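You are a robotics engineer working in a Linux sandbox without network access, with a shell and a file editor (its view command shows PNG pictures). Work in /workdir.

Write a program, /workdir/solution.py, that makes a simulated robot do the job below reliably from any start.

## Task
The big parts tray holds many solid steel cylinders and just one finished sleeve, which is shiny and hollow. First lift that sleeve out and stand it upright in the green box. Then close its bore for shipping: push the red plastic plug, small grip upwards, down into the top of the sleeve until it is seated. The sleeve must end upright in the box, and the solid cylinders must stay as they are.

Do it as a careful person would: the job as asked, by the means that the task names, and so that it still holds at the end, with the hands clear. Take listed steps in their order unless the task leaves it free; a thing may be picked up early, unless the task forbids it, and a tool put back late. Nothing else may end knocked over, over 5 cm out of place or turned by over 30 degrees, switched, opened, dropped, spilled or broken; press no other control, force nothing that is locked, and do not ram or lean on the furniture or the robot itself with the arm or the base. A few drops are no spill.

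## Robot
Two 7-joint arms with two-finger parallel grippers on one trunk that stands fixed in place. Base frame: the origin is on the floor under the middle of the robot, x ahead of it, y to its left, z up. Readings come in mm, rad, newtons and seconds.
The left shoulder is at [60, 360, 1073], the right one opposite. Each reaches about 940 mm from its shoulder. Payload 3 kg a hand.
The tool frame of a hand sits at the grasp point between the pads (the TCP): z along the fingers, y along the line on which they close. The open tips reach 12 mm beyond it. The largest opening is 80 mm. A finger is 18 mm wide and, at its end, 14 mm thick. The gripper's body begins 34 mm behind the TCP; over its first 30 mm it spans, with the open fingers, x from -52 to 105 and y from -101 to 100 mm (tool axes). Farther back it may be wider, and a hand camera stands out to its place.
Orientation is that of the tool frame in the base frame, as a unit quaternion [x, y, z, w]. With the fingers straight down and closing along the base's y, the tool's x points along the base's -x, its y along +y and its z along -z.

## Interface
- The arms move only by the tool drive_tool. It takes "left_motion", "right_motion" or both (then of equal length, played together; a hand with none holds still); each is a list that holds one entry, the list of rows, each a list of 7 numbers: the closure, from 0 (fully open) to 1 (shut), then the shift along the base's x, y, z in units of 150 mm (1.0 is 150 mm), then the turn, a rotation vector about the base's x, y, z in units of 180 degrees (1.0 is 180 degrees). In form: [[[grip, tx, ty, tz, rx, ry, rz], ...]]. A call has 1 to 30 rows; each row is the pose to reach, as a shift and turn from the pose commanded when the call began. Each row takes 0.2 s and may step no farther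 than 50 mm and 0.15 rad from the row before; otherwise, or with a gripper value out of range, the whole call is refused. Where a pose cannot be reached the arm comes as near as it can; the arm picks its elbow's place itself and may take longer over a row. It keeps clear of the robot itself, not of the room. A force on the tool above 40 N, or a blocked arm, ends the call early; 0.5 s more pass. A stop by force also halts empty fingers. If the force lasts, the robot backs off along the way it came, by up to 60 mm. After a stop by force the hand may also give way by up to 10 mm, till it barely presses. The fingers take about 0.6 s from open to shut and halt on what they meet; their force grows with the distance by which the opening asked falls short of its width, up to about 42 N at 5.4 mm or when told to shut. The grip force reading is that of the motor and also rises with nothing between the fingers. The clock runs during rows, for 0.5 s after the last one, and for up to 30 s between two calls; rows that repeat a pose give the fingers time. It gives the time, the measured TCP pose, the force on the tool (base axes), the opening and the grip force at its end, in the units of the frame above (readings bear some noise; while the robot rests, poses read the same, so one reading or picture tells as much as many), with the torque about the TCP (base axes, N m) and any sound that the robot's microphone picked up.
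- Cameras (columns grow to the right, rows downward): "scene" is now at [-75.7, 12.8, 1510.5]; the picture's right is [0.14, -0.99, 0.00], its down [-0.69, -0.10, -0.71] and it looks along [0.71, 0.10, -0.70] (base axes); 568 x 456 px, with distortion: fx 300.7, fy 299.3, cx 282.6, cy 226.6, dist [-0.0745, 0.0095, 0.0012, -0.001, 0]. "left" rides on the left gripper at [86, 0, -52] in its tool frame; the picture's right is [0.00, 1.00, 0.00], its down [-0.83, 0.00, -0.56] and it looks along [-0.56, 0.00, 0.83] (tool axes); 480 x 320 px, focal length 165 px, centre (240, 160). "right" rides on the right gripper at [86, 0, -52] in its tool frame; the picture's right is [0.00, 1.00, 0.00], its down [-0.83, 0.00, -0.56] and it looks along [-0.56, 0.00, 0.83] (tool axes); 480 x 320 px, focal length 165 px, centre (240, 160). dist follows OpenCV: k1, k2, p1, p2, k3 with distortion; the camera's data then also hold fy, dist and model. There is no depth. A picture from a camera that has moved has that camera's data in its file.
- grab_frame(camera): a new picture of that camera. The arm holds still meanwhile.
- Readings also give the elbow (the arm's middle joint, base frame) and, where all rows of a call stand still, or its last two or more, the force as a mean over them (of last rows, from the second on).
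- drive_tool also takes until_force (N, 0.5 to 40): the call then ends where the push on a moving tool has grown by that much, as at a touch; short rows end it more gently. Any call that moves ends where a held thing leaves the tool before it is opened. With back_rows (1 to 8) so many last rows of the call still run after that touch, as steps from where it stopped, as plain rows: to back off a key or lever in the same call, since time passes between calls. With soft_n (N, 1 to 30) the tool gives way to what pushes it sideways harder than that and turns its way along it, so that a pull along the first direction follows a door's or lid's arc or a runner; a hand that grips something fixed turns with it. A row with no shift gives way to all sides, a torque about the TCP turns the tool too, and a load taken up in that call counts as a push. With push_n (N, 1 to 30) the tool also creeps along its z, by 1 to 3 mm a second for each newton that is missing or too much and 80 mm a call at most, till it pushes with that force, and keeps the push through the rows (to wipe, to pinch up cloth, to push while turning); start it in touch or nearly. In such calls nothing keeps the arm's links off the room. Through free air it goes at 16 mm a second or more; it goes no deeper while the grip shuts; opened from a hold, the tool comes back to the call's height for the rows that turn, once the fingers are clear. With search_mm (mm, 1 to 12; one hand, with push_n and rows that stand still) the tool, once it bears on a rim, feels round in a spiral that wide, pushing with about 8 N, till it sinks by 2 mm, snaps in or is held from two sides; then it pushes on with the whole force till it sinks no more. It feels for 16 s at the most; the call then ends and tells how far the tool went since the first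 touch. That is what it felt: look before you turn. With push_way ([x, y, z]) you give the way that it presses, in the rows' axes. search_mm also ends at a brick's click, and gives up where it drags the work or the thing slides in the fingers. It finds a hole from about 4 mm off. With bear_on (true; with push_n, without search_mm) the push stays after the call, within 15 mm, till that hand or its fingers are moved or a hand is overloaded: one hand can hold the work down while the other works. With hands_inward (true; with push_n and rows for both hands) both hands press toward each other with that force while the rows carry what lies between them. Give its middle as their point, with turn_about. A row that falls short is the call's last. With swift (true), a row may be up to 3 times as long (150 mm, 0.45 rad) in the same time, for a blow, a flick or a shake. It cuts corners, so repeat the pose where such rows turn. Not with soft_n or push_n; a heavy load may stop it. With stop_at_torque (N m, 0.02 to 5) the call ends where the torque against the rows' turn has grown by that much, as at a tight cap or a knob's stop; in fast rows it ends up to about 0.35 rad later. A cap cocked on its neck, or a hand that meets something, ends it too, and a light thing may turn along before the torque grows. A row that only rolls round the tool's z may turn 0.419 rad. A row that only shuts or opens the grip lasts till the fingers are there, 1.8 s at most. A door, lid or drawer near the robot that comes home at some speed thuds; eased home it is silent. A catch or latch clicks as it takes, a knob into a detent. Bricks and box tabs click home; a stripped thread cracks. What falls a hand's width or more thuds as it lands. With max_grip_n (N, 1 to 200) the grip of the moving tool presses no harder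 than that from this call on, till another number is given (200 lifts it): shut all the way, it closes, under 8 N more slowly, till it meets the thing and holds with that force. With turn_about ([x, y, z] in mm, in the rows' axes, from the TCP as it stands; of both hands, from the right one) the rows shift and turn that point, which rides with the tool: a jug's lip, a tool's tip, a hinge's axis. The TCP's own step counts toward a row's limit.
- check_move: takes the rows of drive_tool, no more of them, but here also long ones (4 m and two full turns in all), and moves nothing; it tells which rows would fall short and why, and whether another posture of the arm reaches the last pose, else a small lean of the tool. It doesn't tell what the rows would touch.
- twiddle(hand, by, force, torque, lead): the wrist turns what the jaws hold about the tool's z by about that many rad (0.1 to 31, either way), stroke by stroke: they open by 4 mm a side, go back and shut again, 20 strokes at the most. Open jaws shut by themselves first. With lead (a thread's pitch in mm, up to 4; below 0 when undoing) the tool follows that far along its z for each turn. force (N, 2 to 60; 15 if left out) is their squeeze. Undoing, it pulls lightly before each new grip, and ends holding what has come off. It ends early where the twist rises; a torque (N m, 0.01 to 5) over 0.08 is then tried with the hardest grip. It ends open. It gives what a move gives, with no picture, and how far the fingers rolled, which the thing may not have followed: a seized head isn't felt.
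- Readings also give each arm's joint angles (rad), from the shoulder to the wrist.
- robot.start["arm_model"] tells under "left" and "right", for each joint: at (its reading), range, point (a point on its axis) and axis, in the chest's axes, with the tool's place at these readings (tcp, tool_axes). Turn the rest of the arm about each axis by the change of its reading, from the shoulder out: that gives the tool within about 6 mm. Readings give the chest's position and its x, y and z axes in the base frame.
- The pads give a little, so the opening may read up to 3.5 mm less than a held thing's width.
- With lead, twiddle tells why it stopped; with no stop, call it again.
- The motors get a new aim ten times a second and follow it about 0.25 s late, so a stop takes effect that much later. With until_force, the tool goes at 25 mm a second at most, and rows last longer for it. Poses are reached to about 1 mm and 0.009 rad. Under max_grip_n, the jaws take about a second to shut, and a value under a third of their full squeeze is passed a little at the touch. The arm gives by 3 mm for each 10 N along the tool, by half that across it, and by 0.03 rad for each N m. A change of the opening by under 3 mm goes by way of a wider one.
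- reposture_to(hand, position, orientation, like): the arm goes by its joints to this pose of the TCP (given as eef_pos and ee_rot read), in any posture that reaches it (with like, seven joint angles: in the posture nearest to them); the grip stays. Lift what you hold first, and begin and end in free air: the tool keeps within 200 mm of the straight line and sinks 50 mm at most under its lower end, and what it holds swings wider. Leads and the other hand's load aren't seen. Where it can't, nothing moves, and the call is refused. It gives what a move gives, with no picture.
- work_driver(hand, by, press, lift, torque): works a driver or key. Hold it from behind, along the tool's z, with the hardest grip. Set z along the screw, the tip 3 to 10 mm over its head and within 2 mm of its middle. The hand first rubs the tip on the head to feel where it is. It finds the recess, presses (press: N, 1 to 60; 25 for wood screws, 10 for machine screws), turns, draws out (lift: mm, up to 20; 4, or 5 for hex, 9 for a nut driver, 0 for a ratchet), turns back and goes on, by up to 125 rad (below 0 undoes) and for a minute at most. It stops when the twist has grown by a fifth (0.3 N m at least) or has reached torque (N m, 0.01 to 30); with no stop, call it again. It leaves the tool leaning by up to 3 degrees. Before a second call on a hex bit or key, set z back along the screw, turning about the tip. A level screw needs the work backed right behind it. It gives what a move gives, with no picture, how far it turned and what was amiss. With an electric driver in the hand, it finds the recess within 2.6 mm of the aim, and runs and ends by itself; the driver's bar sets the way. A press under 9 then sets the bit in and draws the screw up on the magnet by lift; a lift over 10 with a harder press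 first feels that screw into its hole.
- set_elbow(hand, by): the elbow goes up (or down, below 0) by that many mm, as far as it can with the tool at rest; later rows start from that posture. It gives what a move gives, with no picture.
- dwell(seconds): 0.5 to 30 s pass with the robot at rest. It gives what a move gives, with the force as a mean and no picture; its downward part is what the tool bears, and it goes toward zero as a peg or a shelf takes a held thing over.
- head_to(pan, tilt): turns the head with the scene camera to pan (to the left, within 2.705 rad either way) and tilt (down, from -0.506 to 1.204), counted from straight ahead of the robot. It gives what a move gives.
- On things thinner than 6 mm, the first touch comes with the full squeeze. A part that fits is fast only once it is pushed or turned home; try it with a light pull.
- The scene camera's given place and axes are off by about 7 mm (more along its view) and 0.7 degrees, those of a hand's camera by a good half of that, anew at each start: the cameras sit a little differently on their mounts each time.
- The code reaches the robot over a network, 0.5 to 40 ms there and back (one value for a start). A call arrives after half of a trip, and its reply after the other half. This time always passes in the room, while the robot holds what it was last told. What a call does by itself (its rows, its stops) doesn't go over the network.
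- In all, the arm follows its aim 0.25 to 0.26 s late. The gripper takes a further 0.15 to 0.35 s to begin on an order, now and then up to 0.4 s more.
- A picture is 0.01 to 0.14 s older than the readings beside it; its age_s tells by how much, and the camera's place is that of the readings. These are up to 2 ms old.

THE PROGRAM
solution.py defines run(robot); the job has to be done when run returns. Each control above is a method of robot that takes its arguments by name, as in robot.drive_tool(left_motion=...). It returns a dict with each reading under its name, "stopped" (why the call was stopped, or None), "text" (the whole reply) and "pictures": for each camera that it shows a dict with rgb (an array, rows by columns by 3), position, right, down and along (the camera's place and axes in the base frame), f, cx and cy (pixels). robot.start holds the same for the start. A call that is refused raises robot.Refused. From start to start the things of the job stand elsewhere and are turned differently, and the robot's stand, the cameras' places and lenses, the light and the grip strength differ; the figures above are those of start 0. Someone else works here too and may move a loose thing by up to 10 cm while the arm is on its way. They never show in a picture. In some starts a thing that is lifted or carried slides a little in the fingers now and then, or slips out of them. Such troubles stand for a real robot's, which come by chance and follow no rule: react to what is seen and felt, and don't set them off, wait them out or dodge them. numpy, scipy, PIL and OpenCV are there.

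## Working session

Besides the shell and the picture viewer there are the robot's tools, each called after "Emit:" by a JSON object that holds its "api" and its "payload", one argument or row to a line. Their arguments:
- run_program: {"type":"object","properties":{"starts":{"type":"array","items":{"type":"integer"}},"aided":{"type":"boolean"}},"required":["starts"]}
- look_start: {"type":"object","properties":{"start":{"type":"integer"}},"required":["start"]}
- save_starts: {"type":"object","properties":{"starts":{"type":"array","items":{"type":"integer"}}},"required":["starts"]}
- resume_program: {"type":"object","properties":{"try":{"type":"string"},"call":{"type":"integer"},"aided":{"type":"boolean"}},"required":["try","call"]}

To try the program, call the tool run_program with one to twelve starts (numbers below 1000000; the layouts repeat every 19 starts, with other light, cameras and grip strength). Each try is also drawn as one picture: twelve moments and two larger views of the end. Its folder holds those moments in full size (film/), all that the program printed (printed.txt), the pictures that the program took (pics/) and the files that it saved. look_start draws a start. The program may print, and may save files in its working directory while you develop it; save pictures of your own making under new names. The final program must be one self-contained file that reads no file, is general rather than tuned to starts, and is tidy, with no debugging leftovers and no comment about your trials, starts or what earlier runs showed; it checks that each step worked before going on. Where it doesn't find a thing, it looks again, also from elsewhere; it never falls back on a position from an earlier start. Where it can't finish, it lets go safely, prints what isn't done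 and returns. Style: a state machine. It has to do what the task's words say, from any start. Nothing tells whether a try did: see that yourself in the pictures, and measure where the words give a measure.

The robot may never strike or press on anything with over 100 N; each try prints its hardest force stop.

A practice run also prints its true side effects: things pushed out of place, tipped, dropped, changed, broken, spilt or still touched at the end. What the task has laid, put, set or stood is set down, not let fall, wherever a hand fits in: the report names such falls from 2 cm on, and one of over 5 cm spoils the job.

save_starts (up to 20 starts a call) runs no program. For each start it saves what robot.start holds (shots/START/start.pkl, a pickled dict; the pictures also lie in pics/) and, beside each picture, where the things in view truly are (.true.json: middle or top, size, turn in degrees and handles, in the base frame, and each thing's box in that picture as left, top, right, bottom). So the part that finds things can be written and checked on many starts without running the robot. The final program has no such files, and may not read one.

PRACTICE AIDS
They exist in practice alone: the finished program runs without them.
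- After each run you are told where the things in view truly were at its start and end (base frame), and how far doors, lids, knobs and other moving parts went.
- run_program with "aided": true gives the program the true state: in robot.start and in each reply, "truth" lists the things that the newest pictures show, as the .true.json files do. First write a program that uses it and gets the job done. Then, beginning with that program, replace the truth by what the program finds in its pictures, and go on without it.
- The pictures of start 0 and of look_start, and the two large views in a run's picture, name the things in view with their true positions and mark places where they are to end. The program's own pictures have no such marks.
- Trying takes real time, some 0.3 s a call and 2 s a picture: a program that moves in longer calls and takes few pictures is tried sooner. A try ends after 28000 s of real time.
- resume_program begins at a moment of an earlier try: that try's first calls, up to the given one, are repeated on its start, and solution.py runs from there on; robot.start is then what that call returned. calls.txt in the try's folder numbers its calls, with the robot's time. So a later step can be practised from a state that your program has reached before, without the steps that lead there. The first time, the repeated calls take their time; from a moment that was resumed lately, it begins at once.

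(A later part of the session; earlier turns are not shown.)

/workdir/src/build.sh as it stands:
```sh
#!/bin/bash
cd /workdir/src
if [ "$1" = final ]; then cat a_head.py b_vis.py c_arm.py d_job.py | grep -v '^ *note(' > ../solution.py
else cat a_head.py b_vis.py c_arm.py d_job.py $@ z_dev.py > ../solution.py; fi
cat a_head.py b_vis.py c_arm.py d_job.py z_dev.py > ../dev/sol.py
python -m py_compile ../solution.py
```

```bash
cd /workdir; cat src/b_vis.py
```

```text
# ---------------------------------------------------------------------------------------------------- pictures

class View:
    """One picture, white balanced and free of distortion, with its camera's geometry."""

    def __init__(self, picture):
        self.axes = np.array([picture["right"], picture["down"], picture["along"]], float)
        self.origin = np.array(picture["position"], float)
        self.focal = np.array([picture["f"], picture.get("fy", picture["f"])])
        self.centre = np.array([picture["cx"], picture["cy"]])
        rgb = picture["rgb"].astype(np.float32)
        if "dist" in picture:
            matrix = np.diag([*self.focal, 1.0])
            matrix[:2, 2] = self.centre
            rgb = cv2.undistort(rgb, matrix, np.array(picture["dist"], float))
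        high, low = rgb.max(axis=2), rgb.min(axis=2)
        pale = rgb[(high < 1.35 * low) & (low > 50) & (high < 250)]
        if len(pale) > 500:
            rgb = rgb / np.median(pale / pale.mean(axis=1, keepdims=True), axis=0)
        self.rgb = rgb
        self.log_rgb = np.log(rgb + 10)

    def project(self, points):
        local = (np.asarray(points) - self.origin) @ self.axes.T
        return self.centre + self.focal * local[..., :2] / np.maximum(local[..., 2:], 1.0)

    def on_level(self, pixel, z):
        ray = np.append((pixel - self.centre) / self.focal, 1.0) @ self.axes
        return self.origin + ray * (z - self.origin[2]) / min(ray[2], -1e-6)

    def scale(self, point):
        """Pixels to the millimetre at that point."""
        return self.focal[0] / max((point - self.origin) @ self.axes[2], 1.0)

    def sample(self, image, points):
        """The image's values at a grid of points in the room; not a number outside the picture."""
        pixels = self.project(points).astype(np.float32)
        return cv2.remap(image, pixels[..., 0], pixels[..., 1], cv2.INTER_LINEAR, borderValue=[np.nan] * 4)

    def remount(self, error):
        """Correct the camera's place by a shift along its axes and a roll (in 1/50 rad)."""
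        self.origin = self.origin + error[:3] @ self.axes
        self.axes = Rotation.from_rotvec([0, 0, error[3] / 50]).as_matrix().T @ self.axes

    def hide_hand(self, hand_pos, hand_rot, opening):
        mask = np.zeros(self.rgb.shape[:2], np.uint8)
        for side in (-1, 1):
            finger = [[x, side * (opening / 2 + y), z] for x in (-11, 11)
                      for y, z in ((-1, 12), (15, 12), (-1, -8), (8, -36), (36, -36))]
            cv2.fillConvexPoly(mask, cv2.convexHull(np.int32(self.project(hand_pos + hand_rot.apply(finger)))), 1)
        mask[-28:] = 1
        self.log_rgb[mask > 0] = np.nan


def measure_mount(view, hand_pos, hand_rot, opening):
    """Quality and value of a hand camera's error on its mount, from the outline of the two black pads."""
    grey = cv2.GaussianBlur(view.rgb.mean(axis=2), (0, 0), 0.6) + 5
    steps = np.linspace(0.1, 0.9, 7)[:, None, None]
    probes = []
    for side in (-1, 1):
        pad = (hand_pos + hand_rot.apply((PAD + [0, opening / 2, 0]) * [1, side, 1]) - view.origin) @ view.axes.T
        flat = pad[:, :2] / pad[:, 2:]
        col, row = np.int32(view.centre + view.focal * flat.mean(axis=0))
        black = cv2.blur(grey, (13, 19))[row - 16:row + 17, col - 18:col + 19].min()
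        corners = pad[cv2.convexHull(flat.astype(np.float32), returnPoints=False)[:, 0]]
        ends = np.roll(corners, -1, axis=0)
        edges = ends[:, :2] / ends[:, 2:] - corners[:, :2] / corners[:, 2:]
        normals = edges[:, ::-1] * [1, -1] / np.linalg.norm(edges, axis=1, keepdims=True)
        probes.append((np.clip(grey / black - 1.1, 0, 1), corners + steps * (ends - corners), normals))

    def contrast(error, reach):
        total = 0.0
        for light, points, normals in probes:
            local = (points - error[:3]) @ Rotation.from_rotvec([0, 0, error[3] / 50]).as_matrix()
            pixels = view.centre + view.focal * local[..., :2] / local[..., 2:]
            for sign in (1, -1):
                probe = pixels + sign * reach * normals
                total += sign * map_coordinates(light, [probe[..., 1], probe[..., 0]], order=1).mean()
        return total / 2

    error = max((np.array([x, y, z, 0.0]) for x in range(-8, 9, 2) for y in range(-8, 9, 2) for z in (-6, 0, 6)),
                key=lambda e: contrast(e, 4.0))
    for reach in (3.0, 1.3):
        error = minimize(lambda e: -contrast(e, reach), error, method="Nelder-Mead",
                         options={"initial_simplex": error + np.eye(5, 4), "xatol": 0.02, "fatol": 1e-4}).x
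    return contrast(error, 3.0), error


def patches(view, colour):
    """Area, middle and outline pixels of each red or green patch, largest first."""
    r, g, b = np.moveaxis(cv2.GaussianBlur(view.rgb, (0, 0), 0.5), 2, 0)
    if colour == "red":
        strength, mask = r - b, (r > 1.6 * g + 8) & (r > 1.6 * b + 8)
    else:
        strength, mask = g - r, (g > 1.25 * r + 4) & (g > 1.1 * b + 2)
    _, labels, stats, middles = cv2.connectedComponentsWithStats(mask.astype(np.uint8))
    found = []
    for k in 1 + np.argsort(-stats[1:, 4])[:10]:
        if stats[k, 4] < 12:
            break
        corner = np.maximum(stats[k, :2] - 5, 0)
        window = np.s_[corner[1]:corner[1] + stats[k, 3] + 10, corner[0]:corner[0] + stats[k, 2] + 10]
        own = (labels[window] == k).astype(np.uint8)
        near = cv2.dilate(own, np.ones((5, 5)))
        full = cv2.dilate(strength[window] * own, np.ones((7, 7)))
        level = cv2.resize(near * strength[window] / np.maximum(full, 15), None, fx=3, fy=3)
        contours = cv2.findContours((level > 0.45).astype(np.uint8), cv2.RETR_EXTERNAL, cv2.CHAIN_APPROX_NONE)[0]
        if contours:
            outline = (max(contours, key=len)[:, 0] - 1) / 3 + corner
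            outline = outline[::1 + len(outline) // 200]
            inside = np.all((outline > 2) & (outline < np.array(mask.shape[::-1]) - 3), axis=1)
            found.append((stats[k, 4], middles[k], outline[inside]))
    return found


def outline_gap(view, parts, pixels):
    """How far pixels lie outside the outline of a body made of convex parts."""
    gaps = []
    for part in parts:
        hull = view.project(part)
        hull = hull[cv2.convexHull(hull.astype(np.float32), returnPoints=False)[:, 0]]
        edges = np.roll(hull, -1, axis=0) - hull
        normals = edges[:, ::-1] * [1, -1] / (np.linalg.norm(edges, axis=1, keepdims=True) + 1e-9)
        gaps.append((pixels @ normals.T - (hull * normals).sum(axis=1)).max(axis=1))
    return np.min(gaps, axis=0)


def outline_area(view, parts):
    """Pixels of the picture that a body made of convex parts covers."""
    canvas = np.zeros(2 * np.array(view.rgb.shape[:2]), np.uint8)
    for part in parts:
        cv2.fillConvexPoly(canvas, cv2.convexHull(np.int32(2 * np.clip(view.project(part), -3000, 3000))), 1)
    return max(np.count_nonzero(canvas) / 4, 1.0)


def box_corners(x, y, yaw):
    corners = [[sx * (BOX_SIZE[0] / 2 - a), sy * (BOX_SIZE[1] / 2 - b), z] for sx in (-1, 1) for sy in (-1, 1)
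               for a, b in ((0, 4), (4, 0)) for z in (0, BOX_SIZE[2])]
    return Rotation.from_rotvec(UP * yaw).apply(corners) + [x, y, BENCH_Z]


def outside_box(points, box):
    """How far points lie outside the box's walls, seen from above; below zero within them."""
    local = (np.asarray(points)[..., :2] - box[:2]) @ Rotation.from_rotvec(UP * box[2]).as_matrix()[:2, :2]
    return (np.abs(local) - BOX_SIZE[:2] / 2).max(axis=-1)


def find_box(view):
    """(x, y, yaw) of the green box, or None."""
    for area, middle, outline in patches(view, "green"):
        guess = view.on_level(middle, BENCH_Z + 25)
        if len(outline) < 20 or np.linalg.norm(guess[:2]) > 1100:
            continue
        if not 0.25 < area / outline_area(view, [box_corners(*guess[:2], 0.8)]) < 1.6:
            continue

        def misfit(p):
            gaps = outline_gap(view, [box_corners(p[0], p[1], p[2] / 60)], outline) / view.scale(guess)
            return np.where(gaps > 0, gaps, -2 * np.sqrt(np.log1p(gaps ** 2 / 4)))

        fit = min((least_squares(misfit, [*guess[:2], 60 * yaw], max_nfev=25) for yaw in (0.1, 0.9, 1.7, 2.5)),
                  key=lambda f: f.cost)
        box = fit.x / [1, 1, 60]
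        shown = np.isfinite(view.sample(view.rgb[..., 0], box_corners(*box)[None, 1::2])).mean()
        filled = area / outline_area(view, [box_corners(*box)])
        if shown > 0.7 and filled > 0.55 and np.median(np.abs(fit.fun)) < 3.5:
            return box
    return None


def plug_parts(pose):
    rim = circle(pose.axis)
    return [np.vstack([pose.foot + height * pose.axis + radius * rim for height, radius in part])
            for part in PLUG_PARTS]


def sleeve_parts(pose):
    rim = SLEEVE_WIDTH / 2 * circle(pose.axis)
    return [np.vstack([pose.foot + height * pose.axis + rim for height in np.linspace(0, SLEEVE_HEIGHT, 5)])]


def middle_of(sleeve):
    return sleeve.foot + SLEEVE_HEIGHT / 2 * sleeve.axis


def resting_plug(x, y, yaw, tilt, floor):
    """The plug at rest on a floor, with its flange over (x, y)."""
    axis = np.sin(tilt) * heading(yaw) + np.cos(tilt) * UP
    lowest = min(height * axis[2] - radius * np.sin(tilt) for part in PLUG_PARTS for height, radius in part)
    return Pose(np.array([x - PLUG_FLANGE * axis[0], y - PLUG_FLANGE * axis[1], floor - lowest]), axis)


def find_plugs(view, floor=BENCH_Z):
    """A pose for each red patch that has the plug's size and outline, best first."""
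    found = []
    for area, middle, outline in patches(view, "red"):
        guess = view.on_level(middle, floor + PLUG_SHAFT)
        if len(outline) < 8 or np.linalg.norm(guess[:2]) > 1050:
            continue
        if not 0.35 < area / outline_area(view, plug_parts(Pose(guess - PLUG_SHAFT * UP, UP))) < 2.0:
            continue
        outline, fits = outline[::1 + len(outline) // 60], []
        for tilt in PLUG_TILTS:
            def pose(p):
                return resting_plug(p[0], p[1], p[2] / 15, tilt, floor)

            for yaw in np.arange(6 if np.sin(tilt) > 0.1 else 1) * 1.05:
                fit = least_squares(lambda p: outline_gap(view, plug_parts(pose(p)), outline), [*guess[:2], 15 * yaw],
                                    loss="soft_l1", max_nfev=12, ftol=1e-2)
                fits.append((np.abs(fit.fun).mean() + (0.1 if tilt else 0), pose(fit.x)))
        best = min(fits, key=lambda f: f[0])
        if best[0] < 0.5 + view.scale(guess):
            found.append(best)
    return [pose for _, pose in sorted(found, key=lambda f: f[0])]


def plug_is_at(view, pose):
    """Whether red fills much of the plug's outline at that pose and stays within it; a part may be hidden."""
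    parts = plug_parts(pose)
    return any(area > 0.25 * outline_area(view, parts) and len(outline) > 8
               and np.percentile(outline_gap(view, parts, outline), 90) < 3 * view.scale(pose.foot)
               for area, _, outline in patches(view, "red"))


def find_held_plug(view, hand_pos, hand_rot, held):
    """The plug's pose in the tool's frame, now that it may have slid from `held`; or None."""
    def slid(shift):
        return Pose(held.foot + [0, shift[0], 0] - shift[1] * held.axis, held.axis)

    def parts(shift):
        return [hand_pos + hand_rot.apply(part) for part in plug_parts(slid(shift))]

    expected = view.project(hand_pos + hand_rot.apply(held.foot + 15 * held.axis))
    near = [outline for _, middle, outline in patches(view, "red") if np.linalg.norm(middle - expected) < 35]
    if not near:
        return None
    outline = near[0][near[0][:, 1] < view.project(hand_pos + hand_rot.apply([9, 0, 14]))[1]]
    if len(outline) < 15:
        return None
    fit = least_squares(lambda shift: outline_gap(view, parts(shift), outline), np.zeros(2), loss="soft_l1")
    return slid(fit.x) if np.abs(fit.fun).mean() < 2.0 else None


def find_plug_in_sleeve(views, top):
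    """Foot of the plug that stands in the sleeve with that top, from pictures taken at two slants; or None."""
    outlines = []
    for view in views:
        near = [outline for _, middle, outline in patches(view, "red")
                if np.linalg.norm(middle - view.project(top + 8 * UP)) < 25 * view.scale(top)]
        if not near or len(near[0]) < 15:
            return None
        outlines.append(near[0])

    def misfit(p):
        parts = [np.maximum(part, [-np.inf, -np.inf, top[2]]) for part in plug_parts(Pose(p[:3], UP))]
        return np.concatenate([outline_gap(view, parts, outline) for view, outline in zip(views, outlines)]) - p[3]

    fit = least_squares(misfit, [*top - PLUG_SHAFT * UP, 0.0], loss="soft_l1")
    note("seatfit", np.abs(fit.fun).mean(), fit.x[3])
    return fit.x[:3] if np.abs(fit.fun).mean() < 1.5 else None


def disc(radius):
    return cv2.getStructuringElement(cv2.MORPH_ELLIPSE, (2 * radius + 1, 2 * radius + 1))


class Plan:
    """Part of the room seen from above, on which pictures are laid out at a chosen height."""

    def __init__(self, centre, half, cell):
        steps = [c + np.arange(-h, h + cell, cell) for c, h in zip(centre, np.broadcast_to(half, 2))]
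        self.cell = cell
        self.xy = np.stack(np.meshgrid(*steps), axis=-1)

    def points(self, z, offset=0.0):
        return np.dstack([self.xy + offset, np.full(self.xy.shape[:2], z)])

    def lay(self, view, image, z, blur):
        return cv2.GaussianBlur(view.sample(image, self.points(z)), (0, 0), blur / self.cell)

    def shifted(self, image, offset):
        """For each cell, the value at that offset from it."""
        return cv2.warpAffine(image, np.column_stack([np.eye(2), offset[:2] / self.cell]), image.shape[1::-1],
                              flags=cv2.INTER_LINEAR | cv2.WARP_INVERSE_MAP, borderValue=[np.nan] * 4)

    def around(self, image, radius, count=16):
        """For each cell, the values on a circle about it."""
        return np.array([self.shifted(image, radius * heading(2 * np.pi * k / count)) for k in range(count)])

    def at(self, image, points):
        cells = (np.asarray(points)[..., :2] - self.xy[0, 0]) / self.cell
        return map_coordinates(image, [cells[..., 1], cells[..., 0]], order=1, mode="nearest")

    def peaks(self, score, least, spacing):
        """The places at which the score peaks above that value, highest first."""
        found = (score > least) & (score == cv2.dilate(score, disc(round(spacing / self.cell))))
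        return self.xy[found][np.argsort(-score[found])]

    def best(self, score):
        """The highest score and its place, to a fraction of a cell."""
        score = np.pad(np.nan_to_num(score, nan=-9.0), 1, constant_values=-9.0)
        row, col = np.unravel_index(np.argmax(score[1:-1, 1:-1]), self.xy.shape[:2])
        fractions = [np.clip((c - a) / (2 * max(2 * b - a - c, 1e-9)), -0.5, 0.5)
                     for a, b, c in (score[row + 1, col:col + 3], score[row:row + 3, col + 1])]
        return score[row + 1, col + 1], self.xy[row, col] + self.cell * np.array(fractions)


def weaker_half(sectors):
    """Mean of the weaker half of the sectors, so that only whole circles score."""
    pairs = np.sort((sectors + np.roll(sectors, 1, axis=0)) / 2, axis=0)
    return np.where(np.isnan(pairs[-1]), np.nan, pairs[:len(pairs) // 2].mean(axis=0))


def bore_score(view, plan):
    """Log odds of a grey rim with sharp edges round a darker bore, at the height of the standing parts."""
    red, green, blue = cv2.split(plan.lay(view, view.log_rgb, TOPS_Z, 0.9))
    bore = weaker_half(plan.around(red, 12.8) - plan.around(red, 9.6))
    edge = np.tanh(8 * (plan.around(red, 15.2) - plan.around(red, 18.5)))
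    tint = plan.around(np.abs(red - green) + np.abs(red - blue), 14).mean(axis=0)
    return (6.3 * np.log(np.maximum(bore, 0) + 0.02) - 3.9 * np.log(tint + 0.02)
            + (12.9 * np.abs(edge) + 3.4 * edge).mean(axis=0) - 6.1)


def blank_score(view, plan):
    """From -1 to 1: how well an even, grey disc with a sharp edge tops a tan side."""
    red, green, blue = np.moveaxis(view.log_rgb, 2, 0)
    tan = np.clip(cv2.GaussianBlur(np.minimum(red - blue, 2 * (green - blue)), (0, 0), 0.8), -0.3, 0.3)
    away = apart(plan.xy, view.origin)
    toward = (view.origin[:2] - plan.xy) / np.maximum(away, 1)[..., None]
    side = np.array([view.sample(tan, plan.points(z, 15 * toward + across * toward[..., ::-1] * [1, -1]))
                     for z in BENCH_Z + np.array([51, 38, 23, 7]) for across in (-8, 8)])
    step = np.tanh(6 * (side[:2].mean(axis=0) - plan.lay(view, tan, TOPS_Z, 6.0)))
    light = plan.lay(view, blue - np.nanpercentile(blue, 75), TOPS_Z, 1.5)
    top = np.concatenate([plan.around(light, 6, 4), plan.around(light, 12.5, 8)])
    edge = np.tanh(8 * np.abs(plan.around(light, 22, 12) - top.mean(axis=0))).mean(axis=0)
    score = 10.5 * side.mean(axis=0) + 1.3 * (step + top.mean(axis=0)) - 4 * top.std(axis=0) + 2.5 * edge - 3.4
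    return np.where(away > 0.25 * (view.origin[2] - TOPS_Z), np.tanh(score), np.nan)


def change_score(view, earlier, plan):
    """High where something grey and uneven has appeared since an earlier picture from the same place."""
    now, before = (plan.lay(v, v.log_rgb, BENCH_Z + 20, 2.0) for v in (view, earlier))
    unseen = np.isnan(now + before).any(axis=2)
    level = np.nanmedian(now - before)
    red, green, was = (np.where(unseen, 0, layer) for layer in (now[..., 0], now[..., 1], before[..., 0] + level))
    change = np.abs(red - np.clip(red, cv2.erode(was, disc(2)), cv2.dilate(was, disc(2))))
    uneven = cv2.morphologyEx(red, cv2.MORPH_GRADIENT, disc(3))
    score = np.tanh(6 * change) * np.tanh(3 * uneven) * (np.abs(red - green) < 0.2)
    return np.where(unseen, np.nan, cv2.GaussianBlur(score, (0, 0), 5))


def find_standing_sleeve(view, near, within):
    """Log odds and pose of the likeliest standing sleeve near a place."""
    plan = Plan(near, within + 22, 1.5)
    odds, middle = plan.best(np.where(apart(plan.xy, near) < within, bore_score(view, plan), np.nan))
    note("bore", odds, middle)
    return odds, Pose(np.append(middle, TOPS_Z - SLEEVE_HEIGHT), UP)


def crown_is_up(view, sleeve):
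    """Whether a standing sleeve shows its four notches, its groove and its holes at the upper end."""
    top, red = sleeve.foot + SLEEVE_HEIGHT * UP, view.log_rgb[..., 0]
    facing = np.arctan2(*(view.origin - top)[1::-1])
    spokes = np.array([heading(facing + turn) for turn in np.radians(range(-180, 180, 5))])
    rim = view.sample(red, top + np.linspace(12.5, 15.5, 4)[:, None, None] * spokes).mean(axis=0)
    dips = np.minimum(np.roll(rim, 4), np.roll(rim, -4)) - rim
    notches = np.sort(dips.reshape(4, -1), axis=0)[1:].mean(axis=0).max()
    wall = view.sample(red, top + SLEEVE_WIDTH / 2 * spokes[24:49] - np.arange(6.0, 30.0)[:, None, None] * UP)
    groove = np.abs(wall[:8] - wall[4:12]).mean(axis=1).max()
    hole = (np.minimum(wall[6:14], wall[16:]) - wall[11:19]).max()
    note("crown", notches, groove, hole)
    return not 2 * notches + groove + hole < 0.6


def lying_score(log_rgb):
    """Log odds of a sleeve that lies with its top to the right, in an image with a cell to the millimetre."""
    def at(image, along, across=0):
        return np.roll(image, (-across, -along), (0, 1))

    def most(image, length, width):
        return cv2.dilate(image, np.ones((width, length)))

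    def dip(image, reach):
        return np.minimum(at(image, reach), at(image, -reach)) - image

    red, green, blue = np.moveaxis(np.nan_to_num(log_rgb, nan=4.0), 2, 0)
    sharp, soft = (cv2.GaussianBlur(red, (0, 0), blur) for blur in (0.8, 1.5))
    lengthwise, crosswise = np.abs(at(sharp, 2) - at(sharp, -2)), np.abs(at(sharp, 0, 2) - at(sharp, 0, -2))
    wall = at(cv2.blur(sharp, (29, 1)), -11)
    end, side = cv2.blur(lengthwise, (1, 9)), cv2.blur(crosswise, (45, 1))
    sheen = cv2.blur(wall, (1, 15)) - (at(wall, 0, 14) + at(wall, 0, -14)) / 2 + 0.15
    streaks = cv2.blur(np.abs(at(wall, 0, 2) - at(wall, 0, -2)), (1, 23))
    roughness = at(cv2.blur(lengthwise, (27, 23)), -11)
    hole = at(most(np.minimum(dip(soft, 6), np.maximum(at(soft, 0, 6), at(soft, 0, -6)) - soft), 3, 27), 8)
    groove = at(most(cv2.blur(np.clip(dip(sharp, 3), -0.03, 0.2), (1, 19)), 7, 1), 20)
    foot = np.sqrt(np.abs(at(end, -29, 8) * at(end, -29, -8)))
    flanks = np.sqrt(np.abs(at(side, -4, 16) * at(side, -4, -16)))
    tint = cv2.blur(np.abs(red - green) + np.abs(red - blue), (45, 25))
    cues = ((sheen, 4.6), (streaks, 1.5), (roughness, -6.3), (hole, 3.1), (groove, 3.3), (foot, 2.2), (flanks, 2.0),
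            (tint, -3.2))
    score = sum(weight * np.log(np.maximum(cue, 0) + 0.02) for cue, weight in cues) - 2.4
    return np.where(most(np.isnan(log_rgb[..., 0]).astype(np.uint8), 65, 35), -99.0, score)


def find_lying_sleeve(view, near, within, floor):
    """Log odds and pose of the likeliest lying sleeve near a place."""
    axis_z, surface_z = floor + SLEEVE_WIDTH / 2, floor + SLEEVE_WIDTH - 2

    def best_for(yaw, centre, half):
        steps = np.arange(-half - 36.0, half + 37.0)
        points = np.append(centre[:2], surface_z) + steps[:, None] * heading(yaw)
        points = points + steps[:, None, None] * heading(yaw + np.pi / 2)
        score = lying_score(view.sample(view.log_rgb, points))[36:-36, 36:-36]
        return score.max(), yaw, points[36:-36, 36:-36].reshape(-1, 3)[score.argmax()]

    _, yaw, place = max((best_for(yaw, near, within) for yaw in np.radians(range(0, 360, 10))), key=lambda b: b[0])
    odds, yaw, place = max((best_for(yaw + k * 0.04, place, 4) for k in range(-3, 4)), key=lambda b: b[0])
    axis, middle = heading(yaw), view.on_level(view.project(place), axis_z)
    note("lying", odds, middle, np.degrees(yaw))
    return odds, Pose(middle + ((place - middle) @ axis - SLEEVE_HEIGHT / 2) * axis, axis)


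def find_rim_in_box(view, box):
    """Middle of the sleeve's top, a grey ring against the green, or None."""
    z = BOX_FLOOR_Z + SLEEVE_HEIGHT
    plan = Plan(box, 100, 1.5)
    image = plan.lay(view, view.log_rgb[..., 0], z, 1.2)
    rim = plan.around(image, 14)
    score = weaker_half(np.minimum(rim - plan.around(image, 7.5), rim - plan.around(image, 21)))
    quality, middle = plan.best(np.where(outside_box(plan.xy, box) < -12, score, np.nan))
    note("rim", quality, middle)
    if quality < 0.15:
        return None
    plan = Plan(middle, 24, 0.5)
    image = plan.lay(view, view.log_rgb[..., 0], z, 0.6)
    bore, inner, outer, beyond = (plan.around(image, radius, 32) for radius in (10.0, 12.4, 15.6, 18.0))
    far_side = np.array([heading(k * np.pi / 16)[:2] @ (middle - view.origin[:2]) > 0 for k in range(32)])
    edges = np.where(far_side[:, None, None], outer - beyond, inner - bore)
    return np.append(plan.best(np.tanh(2 * edges).mean(axis=0))[1], z)


class Pool:
    """The mean of maps from several views, in which steep views count most."""

    def __init__(self, plan, unseen, power=2):
        self.plan, self.power = plan, power
        self.weight = np.full(plan.xy.shape[:2], 0.015, np.float32)
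        self.mean = np.full_like(self.weight, unseen)

    def add(self, view, values):
        slope = apart(self.plan.xy, view.origin) / (view.origin[2] - TOPS_Z)
        weight = np.isfinite(values) / (1 + slope ** 2) ** self.power
        self.weight += weight
        self.mean += weight / self.weight * np.nan_to_num(values - self.mean)


class Bench:
    """What the hand cameras have shown of the bench: where it bears, and where solid cylinders stand."""

    def __init__(self):
        self.plan = Plan((640, 0), (420, 680), 2.5)
        self.discs, self.shade = Pool(self.plan, -1), Pool(self.plan, -1, power=3)
        self.blanks = np.empty((0, 2))

    def add(self, view):
        shade = self.plan.lay(view, view.log_rgb.max(axis=2), BENCH_Z, 2.0)
        self.shade.add(view, shade - np.nanpercentile(shade, 80))
        self.discs.add(view, blank_score(view, self.plan))
        self.blanks = self.plan.peaks(self.discs.mean, 0.15, 22)

    def void(self, spread):
        """From 0 to 1: how much of the square round each cell is the dark drop beside the bench, or unseen."""
        dark = cv2.morphologyEx((self.shade.mean < -0.45).astype(np.float32), cv2.MORPH_OPEN, np.ones((55, 55)))
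        return cv2.blur(dark, (int(spread / self.plan.cell) + 1,) * 2)

    def level_spots(self):
        """Places where the bench is bright and plain all round, so that a thing can be set down."""
        darkest = cv2.erode(self.shade.mean, disc(12))
        plain = (darkest > -0.4) & (cv2.dilate(self.shade.mean, disc(12)) - darkest < 0.2)
        return self.plan.xy[::8, ::8][plain[::8, ::8]]
```

```bash
cd /workdir; cat src/z_dev.py src/p4.py src/p5.py src/p6.py; cat dev/brief.py dev/ev.sh dev/show.sh; ls runs | tail -20
```

```text
import pickle as _pk, traceback as _tb, time as _tm
_o=[];_log=[];_st=['start']
def note(*a):
    if a[0]=='STATE': _st[0]=a[1]
    with np.printoptions(precision=2,suppress=True): _o.append(' '.join(('%.2f'%x if isinstance(x,(float,np.floating)) else str(x)) for x in a))
class _Rec:
    def __init__(s,r):
        s.r=r;s.start=r.start;s.Refused=r.Refused;s.last=r.start
        _log.append(dict(tag='start',r=r.start,pictures=r.start.get('pictures',{}),truth=r.start.get('truth',[])))
    def __getattr__(s,n): return getattr(s.r,n)
    def drive_tool(s,**k):
        r=s.r.drive_tool(**k);s.last=r;h='left' if 'left_motion' in k else 'right'
        e=Rotation.from_quat(r[h+'_ee_rot'])*FINGERS_DOWN.inv()
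        note('   %.1f'%r['clock'],h[0],r[h+'_eef_pos'],np.round(e.as_euler('ZYX',degrees=True)).tolist(),'F',r[h+'_wrist_force'],'op',r[h+'_opening'],{a:b for a,b in k.items() if 'motion' not in a} or '',r['stopped'] or '')
        return r
    def reposture_to(s,**k):
        r=s.r.reposture_to(**k);s.last=r;h=k['hand'];note('REPOSTURE',r[h+'_eef_pos'],r[h+'_joint angles'],r['stopped']);return r
    def grab_frame(s,camera):
        r=s.r.grab_frame(camera=camera)
        _log.append(dict(tag=_st[0],cam=camera,r={k:v for k,v in s.last.items() if k not in('pictures','truth')},pictures=r['pictures'],truth=r.get('truth',[])))
        note('   pic',len(_log)-1,camera,[(t['name'][-4:],t['centre'],t['tilt']) for t in r.get('truth',[]) if t['name'] in('turned sleeve','bore plug','parts box')])
        return r
_run=run
def run(robot):
    try: _run(_Rec(robot))
    except Exception: print(_tb.format_exc())
    finally:
        _pk.dump(_log,open('log.pkl','wb'));open('out.txt','w').write('\n'.join(_o)+'\n')

class _H(Job):
    flips=0
    def grasp_sleeve(s):
        if s.flips==0:
            s.flips=1;s.sleeve=Pose(s.sleeve.foot+58*UP,-UP);return s.shift_sleeve
        return Job.grasp_sleeve(s)
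    def shift_sleeve(s):
        if s.flips==1 and abs(s.sleeve.axis[2])<.5 and not s.failed_grasps:
            s.sleeve=Pose(s.sleeve.foot+58*s.sleeve.axis,-s.sleeve.axis)
        elif s.flips==1 and s.sleeve.axis[2]<-.5 and getattr(s,'n',0): s.flips=2
        s.n=1
        return Job.shift_sleeve(s)
    def search_plug(s): return None
def run(robot): _H(robot).run()

class _H(Job):
    VISITS=24
    drops=0
    def carry_plug(s):
        a=s.arm
        if s.drops>=2: return Job.carry_plug(s)
        rng=np.random.default_rng(int(s.robot.start['pictures']['scene']['rgb'].sum())%100000+s.drops);s.drops+=1
        for _ in range(999):
            d=unit(a.pos[:2]-s.box[:2]);p=s.box[:2]+d*rng.uniform(60,220)+rng.normal(0,25,2)
            if outside_box(p,s.box)>14 and s.bench.plan.at(s.bench.void(140),p[None])[0]<.05: break
        if s.drops>0:
            for _ in range(999):
                p=s.box[:2]+rng.uniform(-70,70,2)
                if outside_box(p,s.box)<-16 and apart(p,s.box)>30: break
            a.move(np.append(p,CARRY_Z),(0,rng.uniform(0,.2)));a.set_fingers(30.);note('DROP',p,outside_box(p,s.box));return s.plug_lost()
        a.move(np.append(p,CARRY_Z),(rng.uniform(-1,1),rng.uniform(.35,.6)*rng.choice([-1,1])));a.set_fingers(30.)
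        note('DROP',p,outside_box(p,s.box));a.move(angles=(0,0))
        return s.plug_lost()
    def insert_plug(s):
        if s.drops==33: s.drops=4;s.arm.set_fingers(20.);note('DROP above');return s.plug_lost()
        return Job.insert_plug(s)
def run(robot): _H(robot).run()

def run(robot):
    a=Arm(robot,'left');robot.start['left_joint angles0']=0
    note(robot.start['left_joint angles'],a.pos)
    j=robot.start['left_joint angles'];a.reading=dict(robot.start);robot.start['left_joint angles']=[0.272,0.232,0.065,1.878,-0.017,1.031,0.344]
    a.look_at(np.array([460,295,771.]),(50,0,110))
import sys,glob,re
for r in sorted(glob.glob('/workdir/runs/'+sys.argv[1]+'*')):
    o=[]
    for l in open(r+'/out.txt'):
        l=l.strip()
        if l.startswith('STATE'):
            a=l.split()[1].split('_');o.append('|'+a[0][:3]+a[-1][0].upper())
        elif l.startswith(('survey','bore','rim','touch','pressed','searched','final','lying','spot')):
            a=l.split();o.append(a[0][:2]+':'+(a[2] if a[0] in('survey','touch') else a[1]))
        elif 'left the tool' in l: o.append('SLIP')
        elif 'stopped' in l and 'until_force' not in l and 'push_n' not in l: o.append('STOP')
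    print(r.split('_')[-1],' '.join(o))
#!/bin/bash
# ev.sh run [from] : compact event list
sed -n "/${2:-STATE start}/,\$p" /workdir/runs/$1/out.txt | grep -E "^DROP|^shift|^crown|^touch|^final|^searched|^held|left the tool|blocked|40 N|^plug|^STATE|pic.*(right|left)" | sed -e "s/array//g; s/np.float64//g; s/\[('eeve', [^)]*), /[/; s/, (' box.*//; s/\(\.[0-9]\)[0-9]*/\1/g; s/\([0-9][0-9]\)\.[0-9]\?/\1/g; s/Pose(foot=//g; s/axis=//g; s/[][(),']//g; s/  */ /g; s/F .* stopped in row [0-9]* [a-z]* hand: the//; s/; the comm.*//" | awk '/^STATE/{printf "\n%s:",$2;next} {printf " |%s",$0}' | cut -c1-${3:-190}
#!/bin/bash
# show.sh run from to (regex)
sed -e "s/array//g; s/np.float64//g; s/\(\.[0-9]\)[0-9]*/\1/g; s/\([0-9]\)\.[0-9]\?\([],)]\)/\1\2/g; s/stopped in row/STOP/; s/ (.* hand): the / /; s/'//g; s/  */ /g" /workdir/runs/$1/out.txt | awk "/$2/{f=1} f{print} /$3/{if(f)exit}" | cut -c1-${4:-130}
018_start46
018_start8
019_start10
019_start13
019_start15
019_start22
019_start24
019_start6
020_start2
020_start20
020_start7
020_start8
021_start2
021_start8
022_start19
022_start2
022_start28
023_start19
023_start2
023_start28
```

Emit:
{"api": "resume_program", "payload": {
  "try": "023_start2",
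  "call": 119
}}

```text
start 2: the program ran to its end; ended at 222 s after 4 calls; force stops 0; side effects: none; picture: runs/024_start2/film.png
truly, at the start (base frame, mm): turned sleeve middle [647.0, -375.0, 769.0], turned 153.0 degrees; pass box top [502.0, 143.0, 739.0], turned -68.0 degrees; bore plug middle [380.0, 322.0, 753.0], turned 10.0 degrees; sleeve bore top [647.0, -375.0, 780.0], turned 69.0 degrees; steel blank middle [667.0, 169.0, 765.0], turned 123.0 degrees; steel blank middle [667.0, 277.0, 765.0], turned -68.0 degrees; steel blank middle [666.0, 99.0, 765.0], turned 153.0 degrees; steel blank middle [774.0, 168.0, 765.0], turned -58.0 degrees; steel blank middle [774.0, 277.0, 765.0], turned -100.0 degrees; steel blank middle [775.0, 99.0, 765.0], turned -33.0 degrees; parts box middle [502.0, 143.0, 762.0], turned -68.0 degrees; steel blank middle [840.0, 169.0, 765.0], turned 119.0 degrees; steel blank middle [840.0, 276.0, 765.0], turned 49.0 degrees; steel blank middle [841.0, 99.0, 765.0], turned -144.0 degrees; steel blank middle [666.0, -11.0, 765.0], turned -166.0 degrees; steel blank middle [775.0, -10.0, 765.0], turned 91.0 degrees
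truly, at the end (base frame, mm): turned sleeve middle [515.0, 152.0, 768.0], turned 165.0 degrees; pass box top [502.0, 143.0, 739.0], turned -68.0 degrees; bore plug middle [460.0, 295.0, 749.0], turned -139.0 degrees; sleeve bore top [515.0, 152.0, 779.0], turned 81.0 degrees; steel blank middle [667.0, 277.0, 765.0], turned -68.0 degrees; parts box middle [502.0, 143.0, 762.0], turned -68.0 degrees; steel blank middle [667.0, 169.0, 765.0], turned 123.0 degrees; steel blank middle [666.0, 99.0, 765.0], turned 153.0 degrees; steel blank middle [774.0, 277.0, 765.0], turned -100.0 degrees; steel blank middle [774.0, 168.0, 765.0], turned -58.0 degrees; parts scale tare button middle [649.0, 575.0, 754.0], slid to -0.0 (shut 0.0, open 2.0); steel blank middle [775.0, 99.0, 765.0], turned -33.0 degrees; steel blank middle [840.0, 276.0, 765.0], turned 49.0 degrees; steel blank middle [666.0, -11.0, 765.0], turned -166.0 degrees; steel blank middle [840.0, 169.0, 765.0], turned 119.0 degrees; steel blank middle [841.0, 99.0, 765.0], turned -144.0 degrees
truly, parts that move: parts scale tare button slides from 0 (shut) to 2 (open) mm: -0 at the start, -0 to -0 on the way, -0 at the end
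```

```bash
cd /workdir; cat runs/024_start2/out.txt | cut -c1-250; cat runs/024_start2/printed.txt; cat runs/024_start2/calls.txt | tail -8 | cut -c1-200
```

```text
[0.429, 0.496, -0.298, 2.096, -2.876, -0.564, -1.649] [465.3 278.5 828.7]
   215.5 l [462.8, 277.8, 837.5] [89.0, 0.0, -2.0] F [-0.1, -0.4, -0.6] op 79.90  
REPOSTURE [463.1, 277.5, 1020.1] [-0.108, -0.365, 0.307, 2.58, 0.138, 0.913, 0.094] None
   222.1 l [511.0, 295.0, 880.4] [-0.0, -0.0, 0.0] F [-0.4, -0.7, -0.6] op 79.90  
   pic 1 left []
116 211.3 s drive_tool
117 212.8 s drive_tool
118 214.2 s drive_tool
119 214.2 s grab_frame
120 215.5 s drive_tool
121 220.2 s reposture_to
122 222.1 s drive_tool
123 222.2 s grab_frame
```

```bash
cd /workdir; src/build.sh
```

```text
(no output)
```

Emit:
{"api": "run_program", "payload": {
  "starts": [0,1,3,4,5,7],
  "aided": true
}}

```text
start 0: the program ran to its end; ended at 94 s after 58 calls; force stops 0; side effects: none; picture: runs/025_start0/film.png
truly, at the start (base frame, mm): turned sleeve middle [690.0, -233.0, 769.0], turned -88.0 degrees; pass box top [529.0, 46.0, 739.0], turned 106.0 degrees; bore plug middle [351.0, 190.0, 753.0], turned 3.0 degrees; sleeve bore top [690.0, -233.0, 780.0], turned -172.0 degrees; steel blank middle [667.0, 169.0, 765.0], turned 123.0 degrees; steel blank middle [666.0, 99.0, 765.0], turned 153.0 degrees; steel blank middle [667.0, 277.0, 765.0], turned -68.0 degrees; steel blank middle [774.0, 169.0, 765.0], turned -58.0 degrees; steel blank middle [775.0, 99.0, 765.0], turned -33.0 degrees; steel blank middle [666.0, -10.0, 765.0], turned -166.0 degrees; steel blank middle [774.0, 278.0, 765.0], turned -100.0 degrees; parts box middle [529.0, 46.0, 762.0], turned 106.0 degrees; steel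 blank middle [667.0, -79.0, 765.0], turned 84.0 degrees; steel blank middle [840.0, 170.0, 765.0], turned 119.0 degrees; steel blank middle [841.0, 99.0, 765.0], turned -144.0 degrees; steel blank middle [775.0, -10.0, 765.0], turned 91.0 degrees
truly, at the end (base frame, mm): turned sleeve middle [532.0, 46.0, 768.0], turned -88.0 degrees; pass box top [529.0, 46.0, 739.0], turned 106.0 degrees; bore plug middle [531.0, 45.0, 797.0], turned 4.0 degrees; sleeve bore top [532.0, 46.0, 779.0], turned -171.0 degrees; steel blank middle [667.0, 277.0, 765.0], turned -68.0 degrees; parts scale middle [735.0, 630.0, 744.0], turned -90.0 degrees; steel blank middle [774.0, 278.0, 765.0], turned -100.0 degrees; steel blank middle [667.0, 169.0, 765.0], turned 123.0 degrees
truly, parts that move: parts scale tare button slides from 0 (shut) to 2 (open) mm: -0 at the start, -0 to -0 on the way, -0 at the end

start 1: the program ran to its end; ended at 94 s after 57 calls; force stops 0; side effects: none; picture: runs/025_start1/film.png
truly, at the start (base frame, mm): turned sleeve middle [776.0, -413.0, 764.0], turned -23.0 degrees; pass box top [592.0, -44.0, 739.0], turned -10.0 degrees; bore plug middle [508.0, 93.0, 753.0], turned -90.0 degrees; sleeve bore top [776.0, -413.0, 775.0], turned -106.0 degrees; parts box middle [592.0, -44.0, 762.0], turned -10.0 degrees; steel blank middle [716.0, 49.0, 765.0], turned 153.0 degrees; steel blank middle [717.0, 119.0, 765.0], turned 123.0 degrees; steel blank middle [716.0, -60.0, 765.0], turned -166.0 degrees; steel blank middle [717.0, -129.0, 765.0], turned 84.0 degrees
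truly, at the end (base frame, mm): turned sleeve middle [594.0, -45.0, 768.0], turned -22.0 degrees; pass box top [592.0, -44.0, 739.0], turned -10.0 degrees; bore plug middle [594.0, -45.0, 797.0], turned -90.0 degrees; sleeve bore top [594.0, -45.0, 779.0], turned -106.0 degrees; parts scale middle [785.0, 580.0, 744.0], turned -90.0 degrees; steel blank middle [717.0, 227.0, 765.0], turned -68.0 degrees; steel blank middle [717.0, -129.0, 765.0], turned 84.0 degrees; setting master middle [710.0, 760.0, 765.0], turned -180.0 degrees
truly, parts that move: parts scale tare button slides from 0 (shut) to 2 (open) mm: -0 at the start, -0 to -0 on the way, -0 at the end

start 3: the program ran to its end; ended at 101 s after 69 calls; force stops 0; side effects: none; picture: runs/025_start3/film.png
truly, at the start (base frame, mm): turned sleeve middle [749.0, -317.0, 764.0], turned 156.0 degrees; pass box top [472.0, 113.0, 739.0], turned -138.0 degrees; bore plug middle [581.0, 289.0, 753.0], turned -2.0 degrees; sleeve bore top [749.0, -317.0, 775.0], turned 72.0 degrees; steel blank middle [667.0, 219.0, 765.0], turned 123.0 degrees; steel blank middle [666.0, 149.0, 765.0], turned 153.0 degrees; parts box middle [472.0, 113.0, 762.0], turned -138.0 degrees; steel blank middle [667.0, 327.0, 765.0], turned -68.0 degrees; steel blank middle [666.0, 39.0, 765.0], turned -166.0 degrees; steel blank middle [775.0, 218.0, 765.0], turned -58.0 degrees; steel blank middle [775.0, 149.0, 765.0], turned -33.0 degrees; steel blank middle [841.0, -317.0, 765.0], turned -89.0 degrees; steel blank middle [841.0, -210.0, 765.0], turned 130.0 degrees; steel blank middle [774.0, 327.0, 765.0], turned -100.0 degrees; steel blank middle [667.0, -29.0, 765.0], turned 84.0 degrees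; steel blank middle [842.0, -388.0, 765.0], turned -33.0 degrees
truly, at the end (base frame, mm): turned sleeve middle [476.0, 113.0, 768.0], turned 156.0 degrees; pass box top [472.0, 113.0, 739.0], turned -138.0 degrees; bore plug middle [476.0, 113.0, 797.0], turned -4.0 degrees; sleeve bore top [476.0, 113.0, 779.0], turned 73.0 degrees; steel blank middle [667.0, 327.0, 765.0], turned -68.0 degrees; steel blank middle [667.0, 219.0, 765.0], turned 123.0 degrees; steel blank middle [774.0, 327.0, 765.0], turned -100.0 degrees; parts scale middle [735.0, 680.0, 744.0], turned -90.0 degrees; steel blank middle [842.0, -388.0, 765.0], turned -33.0 degrees
truly, parts that move: parts scale tare button slides from 0 (shut) to 2 (open) mm: -0 at the start, -0 to -0 on the way, -0 at the end

start 4: the program ran to its end; ended at 93 s after 56 calls; force stops 0; side effects: none; picture: runs/025_start4/film.png
truly, at the start (base frame, mm): turned sleeve middle [673.0, -368.0, 764.0], turned 117.0 degrees; pass box top [374.0, 41.0, 739.0], turned 151.0 degrees; bore plug middle [400.0, 226.0, 753.0], turned 168.0 degrees; sleeve bore top [673.0, -368.0, 775.0], turned 34.0 degrees; steel blank middle [666.0, 49.0, 765.0], turned 153.0 degrees; steel blank middle [667.0, 119.0, 765.0], turned 123.0 degrees; parts box middle [374.0, 41.0, 762.0], turned 151.0 degrees; steel blank middle [666.0, -60.0, 765.0], turned -166.0 degrees; steel blank middle [667.0, 227.0, 765.0], turned -68.0 degrees; steel blank middle [667.0, -129.0, 765.0], turned 84.0 degrees; steel blank middle [775.0, 49.0, 765.0], turned -33.0 degrees; steel blank middle [774.0, 119.0, 765.0], turned -58.0 degrees; steel blank middle [775.0, -60.0, 765.0], turned 91.0 degrees; steel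 blank middle [774.0, 228.0, 765.0], turned -100.0 degrees; steel blank middle [841.0, 49.0, 765.0], turned -144.0 degrees; steel blank middle [840.0, 120.0, 765.0], turned 119.0 degrees
truly, at the end (base frame, mm): turned sleeve middle [377.0, 41.0, 768.0], turned 116.0 degrees; pass box top [374.0, 41.0, 739.0], turned 151.0 degrees; bore plug middle [378.0, 41.0, 797.0], turned 169.0 degrees; sleeve bore top [377.0, 41.0, 779.0], turned 33.0 degrees; parts scale middle [735.0, 580.0, 744.0], turned -90.0 degrees; steel blank middle [667.0, 227.0, 765.0], turned -68.0 degrees; steel blank middle [667.0, -129.0, 765.0], turned 84.0 degrees; setting master middle [660.0, 760.0, 765.0], turned -180.0 degrees; steel blank middle [841.0, -417.0, 765.0], turned -89.0 degrees
truly, parts that move: parts scale tare button slides from 0 (shut) to 2 (open) mm: -0 at the start, -0 to -0 on the way, -0 at the end

start 5: the program ran to its end; ended at 92 s after 57 calls; force stops 0; side effects: none; picture: runs/025_start5/film.png
truly, at the start (base frame, mm): turned sleeve middle [797.0, -208.0, 769.0], turned 170.0 degrees; pass box top [449.0, 260.0, 739.0], turned 108.0 degrees; bore plug middle [596.0, 337.0, 753.0], turned -57.0 degrees; sleeve bore top [797.0, -208.0, 780.0], turned 86.0 degrees; parts box middle [449.0, 260.0, 762.0], turned 108.0 degrees; steel blank middle [717.0, -79.0, 765.0], turned 84.0 degrees; steel blank middle [717.0, 277.0, 765.0], turned -68.0 degrees; steel blank middle [717.0, 169.0, 765.0], turned 123.0 degrees; steel blank middle [716.0, -11.0, 765.0], turned -166.0 degrees; steel blank middle [716.0, 99.0, 765.0], turned 153.0 degrees; steel blank middle [825.0, -81.0, 765.0], turned 173.0 degrees; steel blank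 middle [824.0, 277.0, 765.0], turned -100.0 degrees; steel blank middle [825.0, -10.0, 765.0], turned 91.0 degrees; steel blank middle [824.0, 168.0, 765.0], turned -58.0 degrees; steel blank middle [892.0, -189.0, 765.0], turned 5.0 degrees; steel blank middle [891.0, -260.0, 765.0], turned 130.0 degrees
truly, at the end (base frame, mm): turned sleeve middle [452.0, 260.0, 768.0], turned 169.0 degrees; pass box top [449.0, 260.0, 739.0], turned 108.0 degrees; bore plug middle [452.0, 260.0, 797.0], turned -58.0 degrees; sleeve bore top [452.0, 260.0, 779.0], turned 86.0 degrees; parts box middle [449.0, 260.0, 762.0], turned 108.0 degrees; parts scale tare button middle [699.0, 575.0, 754.0], slid to -0.0 (shut 0.0, open 2.0); steel blank middle [717.0, 277.0, 765.0], turned -68.0 degrees; parts scale middle [785.0, 630.0, 744.0], turned -90.0 degrees
truly, parts that move: parts scale tare button slides from 0 (shut) to 2 (open) mm: -0 at the start, -0 to -0 on the way, -0 at the end

start 7: the program ran to its end; ended at 92 s after 57 calls; force stops 0; side effects: none; picture: runs/025_start7/film.png
truly, at the start (base frame, mm): turned sleeve middle [765.0, -348.0, 764.0], turned 174.0 degrees; pass box top [563.0, 143.0, 739.0], turned 159.0 degrees; bore plug middle [534.0, 273.0, 753.0], turned 31.0 degrees; sleeve bore top [765.0, -348.0, 775.0], turned 91.0 degrees; parts box middle [563.0, 143.0, 762.0], turned 159.0 degrees; steel blank middle [767.0, 119.0, 765.0], turned 123.0 degrees; steel blank middle [766.0, 48.0, 765.0], turned 153.0 degrees; steel blank middle [767.0, 227.0, 765.0], turned -68.0 degrees; steel blank middle [766.0, -61.0, 765.0], turned -166.0 degrees
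truly, at the end (base frame, mm): turned sleeve middle [567.0, 142.0, 768.0], turned 174.0 degrees; pass box top [563.0, 143.0, 739.0], turned 159.0 degrees; bore plug middle [568.0, 143.0, 797.0], turned 31.0 degrees; sleeve bore top [567.0, 142.0, 779.0], turned 91.0 degrees; parts scale tare button middle [749.0, 525.0, 754.0], slid to -0.0 (shut 0.0, open 2.0); parts box middle [563.0, 143.0, 762.0], turned 159.0 degrees
truly, parts that move: parts scale tare button slides from 0 (shut) to 2 (open) mm: -0 at the start, -0 to -0 on the way, -0 at the end
```

```bash
cd /workdir; python dev/brief.py 025; grep -h -E "^beside|^final|^seatfit|^touch|^searched" runs/025*/out.txt | cut -c1-200; cat runs/025*/printed.txt
```

```text
start0 |staS |seaB |seaS su:[] su:[0.45] su:[0.77] su:[0.62] su:[0.72] |appS bo:10.62 ly:-5.06 |graS bo:6.48 |carS |setD |cheS ri:0.57 |seaP |cheS ri:0.65 |appP |graP |carP ri:-0.03 |aimP ri:0.65 |insP to:16.78 |cheP fi:[531.27 |finF
start1 |staS |seaB |seaS su:[] su:[0.17] su:[0.17] su:[0.48] su:[0.55] |appS bo:7.72 ly:-3.06 |graS bo:8.97 |carS |setD |cheS ri:0.53 |seaP |cheS ri:0.56 |appP |graP |carP ri:0.65 |insP to:17.07 |cheP fi:[593.51 |finF
start3 |staS |seaB |seaS su:[] su:[] su:[0.41] su:[0.37] su:[0.23] |appS bo:6.61 ly:-5.81 |graS bo:-9.00 |appS bo:-4.66 ly:-2.87 bo:8.47 ly:-2.61 bo:2.41 ly:-3.59 |graS bo:7.44 |carS |setD |cheS ri:0.54 |seaP |cheS ri:0.50 |appP |graP |carP ri:0.83 |insP to:18.21 |cheP fi:[475.26 |finF
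start4 |staS |seaB |seaS su:[0.26] su:[0.26] su:[0.26] su:[0.81] su:[0.62] |appS bo:3.24 ly:-4.26 |graS bo:7.34 |carS |setD |cheS ri:0.52 |seaP |cheS ri:0.60 |appP |graP |carP ri:0.59 |insP to:17.15 |cheP fi:[377.43 |finF
start5 |staS |seaB |seaS su:[] su:[] su:[0.75] su:[0.58] su:[0.59] |appS bo:8.53 ly:-1.65 |graS bo:7.22 |carS |setD |cheS ri:0.78 |seaP |cheS ri:0.80 |appP |graP |carP ri:0.81 |insP to:18.07 |cheP fi:[451.93 |finF
start7 |staS |seaB |seaS su:[] su:[] su:[0.56] su:[0.42] su:[0.59] |appS bo:5.94 ly:-4.41 |graS bo:5.58 |carS |setD |cheS ri:0.52 |seaP |cheS ri:0.68 |appP |graP |carP ri:0.55 |insP to:16.73 |cheP fi:[567.68 |finF
beside Pose(foot=array([-0.12, -0.21, 36.58]), axis=array([ 0.,  0., -1.])) False
touch True 16.78
seatfit 0.25 0.06
final [531.27  44.52 779.79]
beside Pose(foot=array([ 0.45, -0.41, 36.27]), axis=array([ 0.,  0., -1.])) [0.19 0.75 0.  ]
touch True 17.07
seatfit 0.17 0.16
final [593.51 -45.41 779.65]
beside Pose(foot=array([-0.29,  0.19, 36.71]), axis=array([ 0., -0., -1.])) [0.22 0.65 0.  ]
touch True 18.21
seatfit 0.16 0.22
final [475.26 113.22 779.77]
beside Pose(foot=array([-0.15,  0.58, 35.65]), axis=array([ 0.,  0., -1.])) [-0.11  1.02  0.  ]
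touch True 17.15
seatfit 0.22 0.30
final [377.43  41.24 779.78]
beside Pose(foot=array([-0.14,  0.09, 36.57]), axis=array([ 0.,  0., -1.])) [-0.07  1.28  0.  ]
touch True 18.07
seatfit 0.23 0.12
final [451.93 259.57 779.82]
beside Pose(foot=array([ 0.3 , -0.12, 35.33]), axis=array([-0.  ,  0.01, -1.  ])) [-0.56 -0.35  0.  ]
touch True 16.73
seatfit 0.34 0.38
final [567.68 142.9  779.52]
```

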